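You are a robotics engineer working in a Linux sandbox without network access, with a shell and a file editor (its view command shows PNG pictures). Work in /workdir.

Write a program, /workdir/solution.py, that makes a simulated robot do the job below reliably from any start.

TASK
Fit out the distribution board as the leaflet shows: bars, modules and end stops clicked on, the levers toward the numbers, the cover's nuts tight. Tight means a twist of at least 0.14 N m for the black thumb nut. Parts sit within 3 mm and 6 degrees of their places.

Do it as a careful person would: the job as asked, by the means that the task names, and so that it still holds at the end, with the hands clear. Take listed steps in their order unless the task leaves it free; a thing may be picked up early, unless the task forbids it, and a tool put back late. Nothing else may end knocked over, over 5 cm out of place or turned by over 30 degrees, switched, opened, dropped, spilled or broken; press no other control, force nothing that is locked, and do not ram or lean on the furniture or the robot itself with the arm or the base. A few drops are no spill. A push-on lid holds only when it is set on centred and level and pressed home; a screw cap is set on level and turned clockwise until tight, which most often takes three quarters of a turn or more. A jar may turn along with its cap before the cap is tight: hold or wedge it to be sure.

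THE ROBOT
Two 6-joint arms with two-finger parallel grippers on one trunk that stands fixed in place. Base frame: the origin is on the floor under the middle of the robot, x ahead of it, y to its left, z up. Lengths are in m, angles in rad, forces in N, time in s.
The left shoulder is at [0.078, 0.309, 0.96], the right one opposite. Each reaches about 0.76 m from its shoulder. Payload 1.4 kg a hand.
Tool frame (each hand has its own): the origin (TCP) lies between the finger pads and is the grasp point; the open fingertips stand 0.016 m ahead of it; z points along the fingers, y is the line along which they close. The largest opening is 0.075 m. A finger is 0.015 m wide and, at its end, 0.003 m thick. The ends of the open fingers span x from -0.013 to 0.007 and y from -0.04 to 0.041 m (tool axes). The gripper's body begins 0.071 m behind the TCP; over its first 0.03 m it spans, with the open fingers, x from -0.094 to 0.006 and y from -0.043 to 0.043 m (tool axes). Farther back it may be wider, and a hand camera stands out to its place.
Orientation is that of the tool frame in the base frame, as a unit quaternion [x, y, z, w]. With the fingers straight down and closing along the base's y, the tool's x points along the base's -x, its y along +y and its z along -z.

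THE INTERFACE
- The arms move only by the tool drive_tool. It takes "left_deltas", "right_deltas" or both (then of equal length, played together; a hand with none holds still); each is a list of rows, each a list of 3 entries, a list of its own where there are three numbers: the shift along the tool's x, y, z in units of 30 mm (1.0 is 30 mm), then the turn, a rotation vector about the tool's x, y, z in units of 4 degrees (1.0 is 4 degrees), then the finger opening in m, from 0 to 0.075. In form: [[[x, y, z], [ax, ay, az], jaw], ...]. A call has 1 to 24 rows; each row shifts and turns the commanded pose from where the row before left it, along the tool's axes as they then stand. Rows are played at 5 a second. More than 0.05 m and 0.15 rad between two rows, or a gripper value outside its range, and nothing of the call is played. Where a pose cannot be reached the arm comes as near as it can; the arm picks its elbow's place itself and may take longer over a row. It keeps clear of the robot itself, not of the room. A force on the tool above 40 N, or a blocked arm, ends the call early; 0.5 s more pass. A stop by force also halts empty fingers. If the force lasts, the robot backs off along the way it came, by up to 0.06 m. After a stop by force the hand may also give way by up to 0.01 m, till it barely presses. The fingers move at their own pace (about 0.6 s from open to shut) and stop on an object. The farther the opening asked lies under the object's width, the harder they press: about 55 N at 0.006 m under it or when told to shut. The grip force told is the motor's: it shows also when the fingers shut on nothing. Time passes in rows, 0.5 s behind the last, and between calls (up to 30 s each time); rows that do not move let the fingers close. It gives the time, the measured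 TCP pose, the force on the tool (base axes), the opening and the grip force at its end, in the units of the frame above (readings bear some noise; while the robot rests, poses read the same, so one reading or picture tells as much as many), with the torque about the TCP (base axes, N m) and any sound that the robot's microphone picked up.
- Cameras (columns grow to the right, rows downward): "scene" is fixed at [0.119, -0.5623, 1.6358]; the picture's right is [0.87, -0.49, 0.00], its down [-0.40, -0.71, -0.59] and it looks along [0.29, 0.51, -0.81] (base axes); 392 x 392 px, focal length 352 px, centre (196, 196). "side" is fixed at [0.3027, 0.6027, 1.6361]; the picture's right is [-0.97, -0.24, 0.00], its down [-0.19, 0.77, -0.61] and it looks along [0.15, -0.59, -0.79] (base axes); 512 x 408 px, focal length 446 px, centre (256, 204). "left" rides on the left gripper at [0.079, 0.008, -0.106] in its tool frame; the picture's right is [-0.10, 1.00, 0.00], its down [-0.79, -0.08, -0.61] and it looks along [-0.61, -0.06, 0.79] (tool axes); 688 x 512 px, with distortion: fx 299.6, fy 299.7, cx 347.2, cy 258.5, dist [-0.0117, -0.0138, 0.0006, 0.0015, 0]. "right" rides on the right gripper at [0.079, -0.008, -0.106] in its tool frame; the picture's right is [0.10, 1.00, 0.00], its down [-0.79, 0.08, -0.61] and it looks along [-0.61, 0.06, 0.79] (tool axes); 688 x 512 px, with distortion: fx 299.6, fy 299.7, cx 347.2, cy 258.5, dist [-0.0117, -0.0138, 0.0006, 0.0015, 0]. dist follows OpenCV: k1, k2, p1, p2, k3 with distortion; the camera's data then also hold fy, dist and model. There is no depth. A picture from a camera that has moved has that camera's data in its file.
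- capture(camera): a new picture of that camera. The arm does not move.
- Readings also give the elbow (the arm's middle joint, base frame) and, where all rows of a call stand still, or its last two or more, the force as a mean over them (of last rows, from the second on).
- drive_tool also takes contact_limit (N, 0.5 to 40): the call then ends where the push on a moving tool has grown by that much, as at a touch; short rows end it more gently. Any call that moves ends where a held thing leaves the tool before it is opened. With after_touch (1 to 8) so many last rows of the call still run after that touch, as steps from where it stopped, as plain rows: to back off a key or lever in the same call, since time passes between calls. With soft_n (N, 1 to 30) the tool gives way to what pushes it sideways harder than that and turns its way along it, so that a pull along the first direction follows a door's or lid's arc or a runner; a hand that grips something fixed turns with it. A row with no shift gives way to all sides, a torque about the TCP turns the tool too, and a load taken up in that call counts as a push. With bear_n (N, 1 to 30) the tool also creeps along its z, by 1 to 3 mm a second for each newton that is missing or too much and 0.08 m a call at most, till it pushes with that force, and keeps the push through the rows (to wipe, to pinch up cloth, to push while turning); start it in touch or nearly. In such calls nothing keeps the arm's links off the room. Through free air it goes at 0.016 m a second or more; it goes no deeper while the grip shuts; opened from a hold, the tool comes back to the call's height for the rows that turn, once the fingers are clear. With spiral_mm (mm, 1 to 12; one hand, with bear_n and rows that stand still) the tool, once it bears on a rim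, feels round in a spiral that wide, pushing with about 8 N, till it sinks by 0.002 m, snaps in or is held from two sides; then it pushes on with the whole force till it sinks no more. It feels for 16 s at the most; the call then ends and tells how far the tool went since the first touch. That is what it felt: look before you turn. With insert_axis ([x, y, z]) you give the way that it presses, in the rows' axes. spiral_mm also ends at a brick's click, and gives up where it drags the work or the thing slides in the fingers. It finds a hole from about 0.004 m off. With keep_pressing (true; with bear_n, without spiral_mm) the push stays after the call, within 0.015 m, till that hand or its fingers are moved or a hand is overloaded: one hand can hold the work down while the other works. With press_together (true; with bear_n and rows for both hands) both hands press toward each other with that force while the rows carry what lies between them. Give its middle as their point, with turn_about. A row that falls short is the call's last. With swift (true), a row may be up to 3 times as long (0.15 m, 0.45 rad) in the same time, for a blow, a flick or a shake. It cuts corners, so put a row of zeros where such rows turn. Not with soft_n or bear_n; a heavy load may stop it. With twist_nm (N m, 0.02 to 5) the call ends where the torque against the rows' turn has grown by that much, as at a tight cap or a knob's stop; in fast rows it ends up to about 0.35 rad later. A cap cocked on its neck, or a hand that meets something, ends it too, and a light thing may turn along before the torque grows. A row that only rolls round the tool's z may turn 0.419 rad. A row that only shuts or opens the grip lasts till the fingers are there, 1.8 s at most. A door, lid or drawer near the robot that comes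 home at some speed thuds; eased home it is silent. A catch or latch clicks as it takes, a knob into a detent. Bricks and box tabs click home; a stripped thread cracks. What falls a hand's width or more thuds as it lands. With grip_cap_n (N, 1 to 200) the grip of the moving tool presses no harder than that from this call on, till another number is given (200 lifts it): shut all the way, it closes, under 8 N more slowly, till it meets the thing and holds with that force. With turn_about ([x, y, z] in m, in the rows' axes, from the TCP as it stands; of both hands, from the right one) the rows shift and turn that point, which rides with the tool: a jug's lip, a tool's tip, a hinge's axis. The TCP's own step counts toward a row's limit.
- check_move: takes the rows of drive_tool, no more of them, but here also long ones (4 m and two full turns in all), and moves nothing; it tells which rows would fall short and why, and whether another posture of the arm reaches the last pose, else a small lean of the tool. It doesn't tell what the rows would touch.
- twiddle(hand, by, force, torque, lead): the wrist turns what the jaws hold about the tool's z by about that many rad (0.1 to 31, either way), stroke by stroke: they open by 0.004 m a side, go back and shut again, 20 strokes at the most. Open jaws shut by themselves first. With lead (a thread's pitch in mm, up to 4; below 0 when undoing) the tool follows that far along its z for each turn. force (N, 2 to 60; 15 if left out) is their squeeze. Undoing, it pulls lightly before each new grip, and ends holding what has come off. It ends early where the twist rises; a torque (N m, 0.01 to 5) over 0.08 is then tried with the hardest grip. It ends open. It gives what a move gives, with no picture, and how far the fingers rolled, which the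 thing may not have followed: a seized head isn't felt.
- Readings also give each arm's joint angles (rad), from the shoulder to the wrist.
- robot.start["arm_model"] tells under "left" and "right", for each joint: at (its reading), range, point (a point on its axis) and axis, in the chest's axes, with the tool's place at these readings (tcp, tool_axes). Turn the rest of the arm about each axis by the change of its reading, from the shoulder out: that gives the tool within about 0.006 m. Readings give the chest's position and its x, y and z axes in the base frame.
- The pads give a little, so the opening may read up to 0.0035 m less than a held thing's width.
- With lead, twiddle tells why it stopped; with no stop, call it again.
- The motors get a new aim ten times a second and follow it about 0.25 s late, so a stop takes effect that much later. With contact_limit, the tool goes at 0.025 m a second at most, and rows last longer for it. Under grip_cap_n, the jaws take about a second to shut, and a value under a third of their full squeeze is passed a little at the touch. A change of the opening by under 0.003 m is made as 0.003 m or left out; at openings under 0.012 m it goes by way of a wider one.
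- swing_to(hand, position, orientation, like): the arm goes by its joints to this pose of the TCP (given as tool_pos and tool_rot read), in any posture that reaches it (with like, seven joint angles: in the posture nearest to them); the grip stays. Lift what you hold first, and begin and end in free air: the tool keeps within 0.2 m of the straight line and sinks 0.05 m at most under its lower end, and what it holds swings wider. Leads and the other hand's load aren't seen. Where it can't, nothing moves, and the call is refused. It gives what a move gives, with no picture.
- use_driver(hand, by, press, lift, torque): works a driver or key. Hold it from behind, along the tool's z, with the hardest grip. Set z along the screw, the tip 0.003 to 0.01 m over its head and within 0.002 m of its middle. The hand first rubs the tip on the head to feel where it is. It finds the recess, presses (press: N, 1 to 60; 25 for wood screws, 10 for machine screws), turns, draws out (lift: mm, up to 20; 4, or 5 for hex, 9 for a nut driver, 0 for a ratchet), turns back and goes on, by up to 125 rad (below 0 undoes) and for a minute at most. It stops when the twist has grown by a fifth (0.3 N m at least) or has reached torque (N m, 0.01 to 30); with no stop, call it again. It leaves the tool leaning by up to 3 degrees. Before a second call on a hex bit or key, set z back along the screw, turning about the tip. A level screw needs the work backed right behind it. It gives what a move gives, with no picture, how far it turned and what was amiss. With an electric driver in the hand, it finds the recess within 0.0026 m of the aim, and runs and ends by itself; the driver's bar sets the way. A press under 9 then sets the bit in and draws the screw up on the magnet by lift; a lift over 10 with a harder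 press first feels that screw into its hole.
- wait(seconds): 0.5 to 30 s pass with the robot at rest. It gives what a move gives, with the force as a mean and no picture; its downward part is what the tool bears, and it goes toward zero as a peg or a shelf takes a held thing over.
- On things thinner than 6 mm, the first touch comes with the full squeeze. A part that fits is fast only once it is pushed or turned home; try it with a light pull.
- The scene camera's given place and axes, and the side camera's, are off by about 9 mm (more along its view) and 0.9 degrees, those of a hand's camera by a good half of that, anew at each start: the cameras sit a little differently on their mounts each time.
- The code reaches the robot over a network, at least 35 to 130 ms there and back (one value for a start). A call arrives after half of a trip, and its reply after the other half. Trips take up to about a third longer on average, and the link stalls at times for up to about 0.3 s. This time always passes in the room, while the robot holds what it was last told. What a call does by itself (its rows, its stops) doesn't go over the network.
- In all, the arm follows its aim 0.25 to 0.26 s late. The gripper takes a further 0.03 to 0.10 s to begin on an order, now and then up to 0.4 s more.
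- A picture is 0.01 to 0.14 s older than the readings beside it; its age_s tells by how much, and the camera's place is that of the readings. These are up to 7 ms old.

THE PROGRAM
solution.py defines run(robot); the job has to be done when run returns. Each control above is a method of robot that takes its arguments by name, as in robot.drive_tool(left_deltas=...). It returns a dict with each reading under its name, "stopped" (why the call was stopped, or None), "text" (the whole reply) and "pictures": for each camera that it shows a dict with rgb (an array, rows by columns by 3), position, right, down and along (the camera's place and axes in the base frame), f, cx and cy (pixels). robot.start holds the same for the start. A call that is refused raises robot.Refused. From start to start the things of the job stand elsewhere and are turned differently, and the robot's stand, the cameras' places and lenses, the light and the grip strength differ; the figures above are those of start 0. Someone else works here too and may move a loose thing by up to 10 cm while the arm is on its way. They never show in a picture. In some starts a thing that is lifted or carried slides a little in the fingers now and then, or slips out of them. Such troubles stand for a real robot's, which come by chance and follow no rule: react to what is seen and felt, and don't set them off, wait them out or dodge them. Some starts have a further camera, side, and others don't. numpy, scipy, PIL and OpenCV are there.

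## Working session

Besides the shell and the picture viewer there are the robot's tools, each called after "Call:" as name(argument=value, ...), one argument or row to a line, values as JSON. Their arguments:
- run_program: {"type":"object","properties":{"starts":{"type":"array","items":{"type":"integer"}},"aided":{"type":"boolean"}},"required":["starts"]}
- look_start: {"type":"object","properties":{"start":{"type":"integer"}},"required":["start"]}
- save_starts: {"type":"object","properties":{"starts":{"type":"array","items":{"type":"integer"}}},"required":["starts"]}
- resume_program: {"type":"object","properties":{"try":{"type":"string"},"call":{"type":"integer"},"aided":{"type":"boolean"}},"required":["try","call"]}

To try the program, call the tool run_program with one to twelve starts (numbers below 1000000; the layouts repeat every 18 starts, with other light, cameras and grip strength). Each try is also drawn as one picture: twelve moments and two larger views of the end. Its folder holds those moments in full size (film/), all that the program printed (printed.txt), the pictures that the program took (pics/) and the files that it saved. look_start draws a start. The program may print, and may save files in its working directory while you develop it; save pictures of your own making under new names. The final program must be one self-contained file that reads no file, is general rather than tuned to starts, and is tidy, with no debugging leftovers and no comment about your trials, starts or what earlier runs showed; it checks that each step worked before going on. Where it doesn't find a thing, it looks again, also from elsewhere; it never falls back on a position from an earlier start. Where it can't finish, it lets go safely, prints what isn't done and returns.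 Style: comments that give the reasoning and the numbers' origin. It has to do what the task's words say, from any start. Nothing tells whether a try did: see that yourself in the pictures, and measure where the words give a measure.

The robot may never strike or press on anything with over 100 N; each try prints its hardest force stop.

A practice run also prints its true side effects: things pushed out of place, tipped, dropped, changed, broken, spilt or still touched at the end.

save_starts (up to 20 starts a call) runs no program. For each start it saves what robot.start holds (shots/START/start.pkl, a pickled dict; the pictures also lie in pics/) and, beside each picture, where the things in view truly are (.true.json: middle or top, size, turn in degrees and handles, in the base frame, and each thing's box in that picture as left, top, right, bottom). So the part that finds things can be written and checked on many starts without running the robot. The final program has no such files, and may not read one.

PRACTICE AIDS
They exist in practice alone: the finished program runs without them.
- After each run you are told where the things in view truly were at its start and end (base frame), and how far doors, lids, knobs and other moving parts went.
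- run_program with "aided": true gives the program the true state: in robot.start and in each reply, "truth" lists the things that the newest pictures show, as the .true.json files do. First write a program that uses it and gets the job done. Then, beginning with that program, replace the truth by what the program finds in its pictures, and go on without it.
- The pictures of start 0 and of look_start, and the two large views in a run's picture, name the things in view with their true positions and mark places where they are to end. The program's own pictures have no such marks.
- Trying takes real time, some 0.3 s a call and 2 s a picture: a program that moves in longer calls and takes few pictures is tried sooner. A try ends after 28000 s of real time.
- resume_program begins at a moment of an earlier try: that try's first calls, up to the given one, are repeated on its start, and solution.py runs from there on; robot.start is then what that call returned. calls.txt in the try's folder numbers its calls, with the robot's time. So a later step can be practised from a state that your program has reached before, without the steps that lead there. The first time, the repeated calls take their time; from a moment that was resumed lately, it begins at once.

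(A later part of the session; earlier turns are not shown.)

```bash
cd /workdir; cat src/j_routes.py src/k_grasps.py src/l_plan.py
```

```text
# ---------------------------------------------------------------------------
# Getting from one pose to another without touching anything
# ---------------------------------------------------------------------------
def height_of(bodies):
    """How far the lowest corner of some bodies is above the table."""
    return min((body.shape.corners @ body.T[2, :3]).min() + body.T[2, 3] for body in bodies) - TABLE_Z


def gap(bodies, obstacles, enough=0.03):
    return min(height_of(bodies), clearance(bodies, obstacles, enough))


def raised(arm, T, rise):
    """The pose so much higher. Where the arm is too short or too cramped for that, the hand leans as it rises."""
    pads, height = apply(T, PAD), height_of(arm.bodies(T)) + rise
    axis = unit(cross(pads - shoulder(arm.side), Z))
    for lean in (0, 3, -3, 6, -6, 10, -10, 15, -15, 22, -22):
        leant = twisted(T, np.concatenate([rise * Z, axis * lean * DEG]), pads)
        leant = shifted(leant, max(0.0, height - height_of(arm.bodies(leant))) * Z)
        if arm.calibration.motors(arm.side, leant)[1] > 0.06:
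            return leant
    raise Trouble("the %s arm cannot rise there" % arm.name)


def above(arm, T, obstacles, clear=0.014):
    """The nearest pose over T in which hand and load are clear of everything."""
    rises = np.arange(0.02, 0.13, 0.01)
    return raised(arm, T, next((rise for rise in rises if gap(arm.bodies(shifted(T, rise * Z), arm.jaw), obstacles) > clear), 0.13))


def swing(arm, a, b):
    """Joint angles on the way from a to b, a row apart, beginning and ending gently."""
    stack = forward(arm.side, a + np.outer(np.linspace(0, 1, 9), b - a))
    steps = np.array([twist_between(p, q) for p, q in zip(stack, stack[1:])])
    rows = 8 * max(np.linalg.norm(steps[:, :3], axis=1).max() / ROW_SHIFT, np.linalg.norm(steps[:, 3:], axis=1).max() / ROW_TURN)
    pace = np.concatenate([[0.5], np.ones(max(0, math.ceil(rows - 0.9))), [0.5]])
    return list(a + np.outer(np.cumsum(pace) / pace.sum(), b - a))


def route(arm, goal, obstacles, margin=0.012):
    """Joint angles for a way to the pose: up, across and down. It crosses higher than the tallest part (76 mm), so
    that a thing which somebody has moved is not hit either."""
    start, jaw = arm.tool(), max(arm.width, arm.jaw)
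    least = min(gap(arm.bodies(T, jaw), obstacles, margin) for T in (start, goal)) - 2 * MM

    def free(path, growth):
        """The gap may be as small as at the two ends, but has to grow with the distance from them."""
        for T in (arm.calibration.tool(arm.side, q) for a, b in zip(path, path[1:]) for q in ((a + b) / 2, b)):
            away = min(norm(T[:3, 3] - end[:3, 3]) for end in (start, goal))
            if gap(arm.bodies(T, jaw), obstacles, margin) < min(margin, least + growth * away):
                return False
        return True

    path = swing(arm, arm.q, arm.motors(goal))
    if len(path) <= 2 and free([arm.q] + path, 0):
        return path
    rng = np.random.default_rng(0)
    # If need be, the hand first backs off along its fingers, swings by a detour, or passes closer to things.
    for growth, detour, back, height in itertools.product((0.2, 0), (0, 0.15, 0.15, 0.3, 0.3, 0.45), (0, 0.04), (0.09, 0.12, 0.16, 0.21)):
        with contextlib.suppress(Trouble):
            ends = start @ pose(-back * Z), goal
            over = [raised(arm, T, height - low) if (low := height_of(arm.bodies(T))) < height else T for T in ends]
            up = [arm.q] + arm.line(ends[0], 0.02) * (back > 0) + arm.line(over[0], 0.02, ends[0]) * (over[0] is not ends[0])
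            down = [arm.motors(over[1])] + arm.line(goal, 0.02, over[1]) * (over[1] is not goal)
            a, b = up[-1], down[0]
            via = np.clip((a + b) / 2 + detour * rng.normal(size=6) * (1, 1, 1, 1, 0.5, 0), LOWEST + 0.3, HIGHEST - 0.3)
            across = swing(arm, a, via) + swing(arm, via, b) if detour else swing(arm, a, b)
            if free([a] + across, growth) and free(up, 0) and free(down, 0):
                return up[1:] + across + down[1:]
    raise Trouble("no free way for the %s arm" % arm.name)


# ---------------------------------------------------------------------------
# Ways to hold each kind of thing
# ---------------------------------------------------------------------------
def grips_of(kind, from_below):
    """Pairs of faces to grip: the axis across them, their distance, and where the pads may go, with a cost (mm)."""
    half = kind.shape.high[1] / MM
    if kind.shape.high[2] > 0.065:  # a module: by its nose, by a shoulder, or by its flanks
        offsets = (-3, 0, 3) if half < 10 else (-9, 0, 9)
        return [(X, 45, [((0, y, 58), abs(y) * 0.01) for y in offsets]),
                (Z, 46, [((x, y, 23), 0.3) for x in (-36, 36) for y in offsets[::2]]),
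                (Y, 2 * half, [((x, 0, z), 0.2) for x, z in ((0, 55), (-28, 33), (28, 33))])]
    if kind.shape is STOP:
        return [(X, 48, [((0, y, z), y * y * 0.01) for y in (-5, -3, 0, 3, 5) for z in (22, 30)]),
                (Z, 35, [((0, y, 22.5), 0.2 + y * y * 0.01) for y in (-5, -3, 3, 5)]), (Y, 10, [((0, 0, 28), 0.1)])]
    if kind.shape is ENTRY:
        return [(X, 14, [((0, y, 14), abs(y) * 0.02) for y in (-7, 0, 7)]),
                (Y, 32, [((x, 0, 14), 0.3 + abs(x) * 0.02) for x in (-3, 0, 3)]), (Z, 22, [((x, 0, 11), 0.3) for x in (-3, 3)])]
    if kind.shape is NUT:
        places = [((0, 0, 10), 0.0), ((0, 0, 5) if from_below else (0, 0, 11.5), 0.1)]
        return [(rz(a * DEG) @ X, 22, places) for a in range(0, 180, 15)]
    if kind.shape is BUSBAR:
        return [(X, 6, [((0, y, 18), abs(y) * 0.01) for y in (-40, 0, 40)]),
                (Y, 17.6, [((x, y, z), 0.4 + abs(y) * 0.01) for x in (-5, 5) for y in (-40, 0, 40) for z in (19.5, 21.5)]),
                (Z, 20.4, [((x, y, 10.2), 0.4) for x in (-5, 5) for y in (-40, -35, 0, 35, 40)]),
                (Z, 12.4, [((x, y, 6.2), 0.5) for x in (-5, 5) for y in (-58, -22, -18, 18, 22, 58)])]
    if kind.shape is COVER:
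        return [(X, 6.2, [((x, y, z), abs(y) * 0.02 + (z - 53) * 0.05) for x in (-56.3, 56.3) for y in (-15, 0, 15) for z in (53, 56)])]
    return [(X, 12, [((0, y, z), abs(y) * 0.01 + (z - 11) * 0.03) for y in (-24, -12, 0, 12, 24) for z in (11, 14)]),
            (Z, 22, [((x, y, 11), 0.1) for x in (-3, 3) for y in (-30, 0, 30)])]


class Grasps:
    """All grasps of a kind, as poses of the tool in the thing's frame: the hand swivels about the jaws' axis."""

    known = {}

    def __init__(self, kind, from_below):
        found, thing = [], [Body(kind.shape, np.eye(4))]
        for axis, width, places in grips_of(kind, from_below):
            first = -Z if abs(axis[2]) < 0.5 else -Y
            for angle in np.arange(-170, 181, 10) * DEG:
                along = rot(axis * angle) @ first
                for place, cost in places if along[2] < 0.5 or from_below else ():
                    for y in (axis, -axis):
                        T = pose(np.array(place) * MM, frame(y, along)) @ pose(-PAD)
                        if clearance(hand_at(1, T, (width + 5) * MM), thing, 3 * MM) > 1.5 * MM:
                            found.append((T, width * MM, cost))
        self.T, self.width, self.cost = map(np.array, zip(*found))

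    @classmethod
    def of(cls, kind, from_below):
        key = tuple(kind.shape.high[:2]) + (kind.shape.high[2] > 0.065, from_below)
        if key not in cls.known:
            cls.known[key] = cls(kind, from_below)
        return cls.known[key]


# ---------------------------------------------------------------------------
# Planning a thing's way to its seat. A thing may lie on its side, or where
# only one arm reaches, so it may have to be set down or handed over on the way.
# ---------------------------------------------------------------------------
JAW_ROOM = 12 * MM  # how much wider than the thing the jaws are when they come and go
TIGHT_ROOM = 5 * MM  # the same in the board and wherever else there is little space
AMPLE_ROOM = 20 * MM  # and where there is plenty: far out, the hand comes down up to 5 mm off
SET_DOWN_COST, HAND_OVER_COST = 1.0, 1.2
MOST_DROP = 5 * MM
MEETING = np.array([0.38, 0.0, TABLE_Z + 0.2])  # where the hands meet: high enough to clear the board with either

# One move of a plan: what to do with which arm, the thing's pose then, the tool's pose in the thing's frame,
# the thing's width between the jaws, how much wider these are when open, and how they lean until they shut.
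Step = namedtuple("Step", "verb arm T grasp width room lean")


def hand_spheres(tools, widths):
    """A few balls (centres, radii) round each of a stack of hands, for a quick test of two hands against each other."""
    finger = np.array([(0, 3, 10, 5), (-7, 4, -3, 11), (-12, 6, -20, 17), (-20, 10, -40, 24)])
    body = [(x, y, -75, 36) for x in (-20, -70) for y in (-20, 20)] + [(-44, 0, -130, 45), (-44, 0, -185, 50), (85, 0, -120, 38)]
    balls = np.vstack([finger, finger * (1, -1, 1, 1), body]) * MM
    centres = balls[:, :3] + widths[:, None, None] / 2 * np.outer([1] * 4 + [-1] * 4 + [0] * len(body), Y)
    return np.einsum("nij,nkj->nki", tools[:, :3, :3], centres) + tools[:, None, :3, 3], balls[:, 3]


def lacking_height(hand):
    """How much higher a hand has to be for its fingertips and its body to stay above the table."""
    return max(0.0, 0.8 * MM - height_of(hand), 4 * MM - height_of(hand[2:]))


def leaning(angle):
    """A turn of the tool about its pads, toward one of the fingers."""
    return pose(PAD, rx(angle)) @ pose(-PAD)


class Planner:
    """Shortest chains over holds (an arm with a grasp). Reach is tested for all at once, room only where it matters."""

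    def __init__(self, scene, thing, doubt=0.0, without=(), away_from=None):
        self.scene, self.thing, self.arms, self.away_from = scene, thing, scene.arms, away_from
        self.obstacles = [other for other in scene.others(thing) if other not in without]
        self.holder = next((arm for arm in self.arms if arm.held is thing), None)
        grasps = Grasps.of(thing.kind, not self.holder and bool(thing.T[2, 2] < -0.5))
        self.G, self.width, cost = grasps.T, grasps.width, grasps.cost
        if self.holder:
            self.G, self.width = np.vstack([self.G, [inv(self.holder.grip)]]), np.append(self.width, self.holder.holding)
            cost = np.append(cost, 0.0)
        self.count = len(self.G)
        # After a failure some noise in the costs makes the next plan differ from the last.
        self.cost = np.tile(cost, 2) + doubt * np.random.default_rng().random(2 * self.count)
        if self.holder:
            self.cost[[self.count - 1, -1]] = np.inf

    def arm(self, hold):
        return self.arms[hold // self.count]

    def hand(self, hold, T, room=0.0, back=0.0):
        g = hold % self.count
        return hand_at(self.arm(hold).side, T @ self.G[g] @ pose(-back * Z), min(self.width[g] + room, WIDE_OPEN))

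    def reach(self, T, care, way_out, chosen=None, lean=0.0):
        """The cost of each hold with the thing at each of a stack of poses. The hand has to get away by `way_out`
        too: straight up, or if that is negative back along its fingers. A tilted hand and a nearly straight elbow
        make for less exact work, which counts by `care`."""
        chosen = np.arange(self.count) if chosen is None else chosen
        tools = T[None] @ (self.G[chosen, None] @ leaning(lean))
        away = tools.copy()
        away[..., :3, 3] += way_out * (Z if way_out > 0 else tools[..., :3, 2])
        costs = np.full((2, self.count, len(T)), np.inf, np.float32)
        for cost, arm in zip(costs, self.arms):
            room = np.minimum(*(arm.calibration.rough_motors(arm.side, poses_)[1] for poses_ in (tools, away)))
            tilt = np.arccos(np.clip(-tools[..., 2, 2], -1, 1))
            cost[chosen] = np.where(room > 0.1, care * tilt ** 2 + (4 + 14 * care) * np.maximum(0, 0.45 - room) ** 2, np.inf)
            for failed in (T for other, T in self.scene.letdowns if other is arm):
                cost[chosen] += 0.7 * np.exp(-np.square((tools - failed)[..., :3, :] * (2, 2, 2, 50)).sum((-2, -1)))
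            if way_out < 0:  # each wrist stays on its own side, and above the things on the table
                wrist = tools[..., :3, 3] + tools[..., :3, :3] @ WRIST
                cost[chosen] += np.where((arm.side * (wrist[..., 1] - MEETING[1]) > 0.06) & (wrist[..., 2] > MEETING[2]), 0, np.inf)
        return costs.reshape(2 * self.count, len(T))

    def crowding(self, hold, hand, least):
        """A cost for the hand's nearness to other things; infinite under the least gap."""
        if lacking_height(hand) or gap(links_at(self.arm(hold).side, hand[2].T), self.obstacles, 6 * MM) < 5 * MM:
            return np.inf
        free = clearance(hand, self.obstacles, 10 * MM)
        return np.inf if free < least else 0.5 * (1 - free / (10 * MM)) ** 2

    def passage(self, hold, tool, room, least):
        """The crowding of a hand that shuts or opens. Its broad fingers would pinch a thing that stands behind the one meant."""
        side, width = self.arm(hold).side, self.width[hold % self.count]
        cost = self.crowding(hold, hand_at(side, tool, width + room), least)
        return cost if cost == np.inf else max(cost, self.crowding(hold, hand_at(side, tool, width - 2 * MM), min(least, 2 * MM)))

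    def access(self, hold, T, lean=0.0):
        """A cost for getting the open jaws round the thing, and how much room they can have."""
        g, side = hold % self.count, self.arm(hold).side
        tool, itself = T @ self.G[g] @ leaning(lean), [Body(self.thing.shape, T)]
        ways = [(JAW_ROOM, 2 if self.thing.flat else 0.8, 0.1 + abs(lean)), (TIGHT_ROOM, 0.8, 0.6 + abs(lean))]
        if self.thing.flat:  # jaws that lean leave less of a gap as seen from above, so they need the room most
            ways.insert(0, (AMPLE_ROOM, 2 if lean else 7, 0.0))
        # The arm is soft, so a fingertip that meets the base's floor some millimetres early just rests there.
        for rise, (room, least, extra) in itertools.product((0,) if self.thing.flat else (1, 3), ways):
            higher = shifted(tool, rise * MM * Z)
            if not lean or clearance(hand_at(side, higher, self.width[g] + room), itself, 2 * MM) > min(least, 2) * MM / 2:
                cost = self.passage(hold, higher, room, least * MM)
                if cost < np.inf:
                    # A finger that comes down close by a module's nose may land on it.
                    cost += 1 - clearance(hand_at(side, tool, self.width[g] + AMPLE_ROOM), itself, 5 * MM) / (5 * MM)
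                    return cost + extra + 0.4 * rise + 3 * self.hidden(hold, shifted(tool, 0.025 * Z), T) ** 2, room
        return np.inf, 0.0

    def hidden(self, hold, tool, T):
        """The share of the thing that others hide from the hand's camera."""
        camera, points = (tool @ self.arm(hold).mount)[:3, 3], self.thing.shape.points
< truncated lines 246-275 >
...seat @ turn @ pose(R=ry(lean * DEG)) for turn in self.thing.kind.same for lean in leans])
        cost = self.reach(targets, 1.2, 0.04) + np.tile(np.square(leans) / 25, len(self.thing.kind.same))
        if self.thing.shape is NUT:  # there has to be room to turn it
            cost += np.max([self.reach(targets @ pose(R=rz(angle * DEG)), 1.2, 0.01) for angle in (-30, 30)], 0)
        cost[cost > cost.min(1, keepdims=True) + 1] = np.inf
        for hold, k in zip(*np.nonzero(np.isfinite(cost))):
            # The jaws' pads give by a millimetre, so a finger that laps onto a neighbour's face would catch on it.
            least = (0.3 if hold % self.count == self.count - 1 and self.holder else 1.5) * MM
            cost[hold, k] += self.crowding(hold, self.hand(hold, targets[k], -2 * MM), least) / 2
            if np.isfinite(cost[hold, k]):
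                cost[hold, k] += self.crowding(hold, self.hand(hold, targets[k], TIGHT_ROOM), least - 1 * MM) / 2
        return cost.min(1), targets[cost.argmin(1)]

    def free_places(self):
        """Spots on the bare table that suit the left arm, the right arm or both, each with its distance to the nearest thing."""
        scene = self.scene
        low, high = scene.table_low + 0.04, np.minimum(scene.table_high - 0.04, (0.2, 0.5))
        spots = np.mgrid[low[0]:high[0]:0.015, low[1]:high[1]:0.015].reshape(2, -1).T
        spots = apply(scene.base.T, np.column_stack([spots, np.zeros(len(spots))]))
        outlines = [footprint(body) for body in self.obstacles]
        free = np.array([min(-cv2.pointPolygonTest(outline, (x, y), True) for outline in outlines) for x, y, _ in spots])
        left, right = (np.linalg.norm((spots - shoulder(side))[:, :2], axis=1) for side in (1, -1))
        usable, places = (free > 0.025) & (np.minimum(left, right) < 0.56), []
        if self.away_from:
            usable &= np.linalg.norm(spots - self.away_from.middle(), axis=1) > 0.22
        for distance in (np.maximum(left, right), left, right) * 8:
            if usable.any():
                k = np.where(usable, np.minimum(free, 0.07) - 0.4 * np.maximum(0, distance - 0.42), -1).argmax()
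                places.append((spots[k], free[k]))
                usable &= np.linalg.norm(spots - spots[k], axis=1) > 0.04
        return places

    def set_downs(self):
        """Poses on the table, the cost of each hold at each, and how far the thing would drop because the fingertips
        meet the table first. Such a hold cannot take it up again."""
        kind, places, targets = self.thing.kind, self.free_places(), [None]
        costs, drops = [np.full((2 * self.count, 1), np.inf, np.float32)], [np.zeros((2 * self.count, 1), np.float32)]
        yaws = turns(2, np.arange(0, 360, 30) * DEG)
        for rest in kind.rests[kind.shape is BUSBAR:]:  # the busbar cannot stand on its pins
            drop = np.float32([lacking_height(self.hand(g, shifted(rest, TABLE_Z * Z), JAW_ROOM)) for g in range(self.count)])
            above, drop = np.nonzero(drop < MOST_DROP)[0], np.tile(drop, 2)[:, None]
            for spot, free in places if len(above) else ():
                stack = poses(spot, yaws) @ rest
                stack = stack[[clearance([Body(kind.shape, T)], self.obstacles, 0.012) >= 0.012 for T in stack]]
                targets += list(stack)
                costs.append(self.reach(stack, 0.3, 0.04, above) + np.float32(3 * max(0, 0.07 - free)) + drop / MOST_DROP)
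                drops.append(drop.repeat(len(stack), 1))
        return targets, np.hstack(costs), np.hstack(drops)

    def hand_overs(self):
        """For each pair of a left and a right grasp, the cost of holding the thing with both, and its pose then."""
        targets = poses(MEETING, Rotation.random(400, random_state=0).as_matrix()) @ pose(-self.thing.shape.middle)
        left, right = np.split(np.hstack([self.reach(part, 0.1, -0.04) for part in np.split(targets, 8)]), 2)
        centres, radii = hand_spheres(self.G, self.width + JAW_ROOM / 2)
        costs, best = np.full((self.count, self.count), np.inf, np.float32), np.zeros((self.count, self.count), int)
        for g in range(self.count):
            free = (cdist(centres[g], centres.reshape(-1, 3)).reshape(len(radii), self.count, -1) - radii).min(2)
            free = (free - radii[:, None]).min(0)
            both = left[g] + right[free > 0]
            costs[g, free > 0] = both.min(1) + 0.3 * np.maximum(0, 1 - free[free > 0] / 0.015)
            best[g, free > 0] = both.argmin(1)
        return costs, best, targets

    def hands_fit(self, a, b):
        """Whether each of two hands can come and go along its fingers while the other holds the thing."""
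        here = np.eye(4)
        return all(clearance(self.hand(moving, here, JAW_ROOM, back), self.hand(still, here), 5 * MM) > 4 * MM
                   and clearance(self.hand(moving, here, JAW_ROOM, back), [Body(self.thing.shape, here)], 3 * MM) > 2 * MM
                   for moving, still in ((a, b), (b, a)) for back in (0, 0.015, 0.035))

    def step(self, verb, hold, T, lean=0.0, room=JAW_ROOM):
        return Step(verb, self.arm(hold), T, self.G[hold % self.count], self.width[hold % self.count], room, lean)

    def plan(self, seat, park=False):
        """The cheapest steps to the seat and their cost. To park the thing, they begin by setting it down."""
        (start, manners), n = self.starts(), self.count
        finish, seats = self.finishes(seat)
        if not (np.isfinite(start).any() and np.isfinite(finish).any()):
            return [], np.inf
        first = [] if self.holder else ["pick"]
        hold = (start + finish).argmin()
        if start[hold] + finish[hold] < start.min() + finish.min() + SET_DOWN_COST and not park:
            return [self.step(verb, hold, self.thing.T, *manners[hold]) for verb in first] + [self.step("fit", hold, seats[hold])], (start + finish)[hold]
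        places, on_table, drops = self.set_downs()
        pairs, best, meetings = self.hand_overs()
        checked = set()
        for _ in range(600):
            # Costs after 0, 1, 2 and 3 changes of hold, with the way each was reached.
            levels, ways = [start], []
            for level in range(3):
                have = np.nonzero(np.isfinite(levels[-1]))[0]
                if not len(have) or (level == 2 and np.isfinite(levels[2] + finish).any()):
                    break
                put = levels[-1][have, None] + on_table[have]
                taken = np.where(drops > 0, np.float32(np.inf), on_table) + put.min(0) + np.float32(SET_DOWN_COST)
                given = np.vstack([pairs + levels[-1][n:], pairs.T + levels[-1][:n]]) + np.float32(HAND_OVER_COST)
                if park and level == 0:
                    given[:] = np.inf
                place, giver = taken.argmin(1), given.argmin(1) + n * (np.arange(2 * n) < n)
                by_table = taken.min(1) <= given.min(1)
                ways.append((np.where(by_table, have[put.argmin(0)][place], giver), np.where(by_table, place, -1)))
                levels.append(np.minimum(taken.min(1), given.min(1)) + self.cost)
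            totals = np.array(levels) + finish
            totals[:int(park)] = np.inf
            level, hold = np.unravel_index(totals.argmin(), totals.shape)
            total, steps, sound = totals[level, hold], [self.step("fit", hold, seats[hold])], True
            if not np.isfinite(total):
                break
            for before, place in ways[:level][::-1]:
                before, place = before[hold], place[hold]
                if place >= 0:
                    steps = [self.step("set down", before, places[place]), self.step("pick", hold, places[place])] + steps
                    for key in {(before, place), (hold, place)} - checked:
                        checked.add(key)
                        tool = shifted(places[place], 1.01 * drops[key] * Z) @ self.G[key[0] % n]
                        extra = self.passage(key[0], tool, JAW_ROOM, 5 * MM)
                        on_table[key] += extra
                        sound &= extra < 0.05
                else:
                    pair = min(before, hold), max(before, hold) - n
                    steps = [self.step("offer", before, meetings[best[pair]]), self.step("take", hold, meetings[best[pair]])] + steps
                    if not self.hands_fit(before, hold):
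                        pairs[pair], sound = np.inf, False
                hold = before
            if sound:
                return [self.step(verb, hold, self.thing.T, *manners[hold]) for verb in first] + steps, total
        return [], np.inf

    def way_down(self):
        """Where no chain leads on: a step that takes the thing anyhow, or lays it on a free spot just as it hangs from
        an upright hand, so that it may fall over; or None."""
        arm = self.holder
        if not arm:
            start, manners = self.starts()
            return self.step("pick", start.argmin(), self.thing.T, *manners[start.argmin()]) if start.min() < np.inf else None
        for (spot, _), yaw in itertools.product(self.free_places(), np.arange(0, 360, 30) * DEG):
            tool = pose(spot, rz(yaw) @ DOWN)
            tool = shifted(tool, (1 * MM - height_of(arm.bodies(tool))) * Z)
            if (arm.calibration.motors(arm.side, shifted(tool, 0.04 * Z))[1] > 0.15
                    and clearance(arm.bodies(tool, arm.holding + JAW_ROOM), self.obstacles) > 0.01):
                return Step("lay down", arm, tool @ arm.grip, inv(arm.grip), arm.holding, JAW_ROOM, 0.0)
        return None

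    def slides(self):
        """Level shifts along which the thing meets nothing and stays on the table."""
        thing, scene, shifts = self.thing, self.scene, []
        lifted = Body(thing.shape, shifted(thing.T, (not thing.flat) * 2 * MM * Z))
        least = min(5 * MM, clearance([lifted], self.obstacles) - 0.5 * MM)
        for angle in np.arange(0, 360, 15) * DEG + heading(scene.base.T):
            for length in (0.01, *np.arange(0.02, 0.22, 0.02)):
                moved = Body(thing.shape, shifted(lifted.T, length * rz(angle) @ X))
                inside = [(apply(inv(scene.base.T), body.middle())[:2] - scene.table_low).min() for body in (thing, moved)]
                if clearance([moved], self.obstacles) < least or inside[1] < min(inside[0], 0.04):
                    break
                shifts.append(length * rz(angle) @ X)
        return shifts

    def finger_presses(self, arm, out):
        """Poses of the shut hand with a fingertip on the thing's top, the best first. Rolled on its side, the hand
        can tilt farthest and so reach farthest, but beyond 45 degrees it is the finger's smooth back that touches."""
        thing, found = self.thing, []
        top = thing.middle() + Z * (1 - cast([thing], thing.middle() + Z, -Z[None], TABLE)[0][0])
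        ring = [7 * MM * rz(a) @ X - 1 * MM * Z for a in np.arange(6)]
        points = [top] + [top - d * out for d in np.arange(1, 6) * 8 * MM if thing.shape.depth(apply(inv(thing.T), top - d * out + ring)).max() < 0]
        tips = np.vstack([apply(finger.T, finger.shape.corners) for finger in fingers_at(FINGERS, np.eye(4), 0)])
        tips = tips[tips[:, 2] > 0.016]
        for swerve, tilt, roll in itertools.product(range(-30, 31, 15), range(0, 71, 5), range(-90, 91, 45)):
            R = rz(math.atan2(out[1], out[0]) + swerve * DEG) @ ry(-tilt * DEG) @ rz(math.pi + roll * DEG) @ DOWN
            lowest = tips[tips @ R[2] < (tips @ R[2]).min() + 0.1 * MM].mean(0)
            for point in points:
                T = pose(point - R @ lowest, R)
                room = arm.calibration.rough_motors(arm.side, T)[1]
                if room > 0.1:
                    found.append((0.3 * (tilt * DEG) ** 2 + (tilt > 45) + 4 * max(0, 0.45 - room) ** 2 + 10 * norm(point - top), T))
        return [T for _, T in sorted(found, key=lambda entry: entry[0])]

    def drag(self, steady=0.6):
        """A step that draws the thing, with a fingertip pressed on its top, to where a hand can take it, or failing
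        that a good way nearer; or None. Lest it tip, its foot has to reach `steady` times its height ahead."""
        thing = self.thing
        arm = min(self.arms, key=lambda arm: norm(thing.middle() - shoulder(arm.side)))
        out = (thing.middle() - shoulder(arm.side)) * (1, 1, 0)
        height, foot = apply(thing.T, thing.shape.corners)[:, 2].max() - TABLE_Z, footprint(thing)
        shifts = [shift for shift in (self.slides() if height < 0.04 else [])
                  if cv2.pointPolygonTest(foot, (thing.middle() + steady * height * unit(shift))[:2].tolist(), False) > 0]
        above = [g for g in range(self.count) if not lacking_height(self.hand(g, thing.T, JAW_ROOM))]
        if not (shifts and above):
            return None

        def free(T):
            hand = hand_at(arm.side, T, 0) + links_at(arm.side, T)
            return (arm.calibration.rough_motors(arm.side, T)[1] > 0.1 and gap(hand[2:], self.obstacles, 7 * MM) > 6 * MM
                    and clearance(hand[:2], self.obstacles, 4 * MM) > 3 * MM)

        presses = list(itertools.islice(filter(free, self.finger_presses(arm, unit(out))), 40))
        ends = np.array([shifted(thing.T, shift) for shift in shifts])
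        picks = self.cost[:, None] + self.reach(ends, 0.3, 0.04, np.array(above))
        options = []
        for shift, end, cost in zip(shifts, ends, picks.T):
            holds = [hold for hold in np.argsort(cost)[:10 if thing.flat else 60] if np.isfinite(cost[hold])]
            worth = min((cost[hold] + self.access(hold, end)[0] for hold in holds), default=np.inf)
            if worth < np.inf or norm(out + shift) < norm(out) - 0.03 and norm(out) > 0.56:
                options.append((min(worth, 10 * norm(out + shift)) + 3 * norm(shift), shift, end))
        for _, shift, end in sorted(options, key=lambda entry: entry[0]):
            for T in presses:
                if all(free(shifted(T, share * shift)) for share in np.arange(1, 0, -0.02 / norm(shift))):
                    return Step("drag", arm, end, inv(thing.T) @ T, 0.0, 0.0, 0.0)
        return None


def blocker_of(scene, thing):
    """The loose thing that most keeps the hands from another, which they can neither take nor drag; or None."""
    side = 1 if thing.middle()[1] > 0 else -1
    way = thing.middle() + 0.07 * unit((shoulder(side) - thing.middle()) * (1, 1, 0))
    near = [other for other in scene.things if other is not thing and not other.fitted and other.shape is not COVER
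            and norm(other.middle() - way) < 0.17]
    near.sort(key=lambda other: norm(other.middle() - way))
    for without in [[other] for other in near] + [near[:count] for count in range(2, len(near) + 1)]:
        planner = Planner(scene, thing, without=without)
        if np.isfinite(planner.starts()[0]).any() or planner.drag():
            return min(without, key=lambda other: norm(other.middle() - shoulder(side)))
    return None
```

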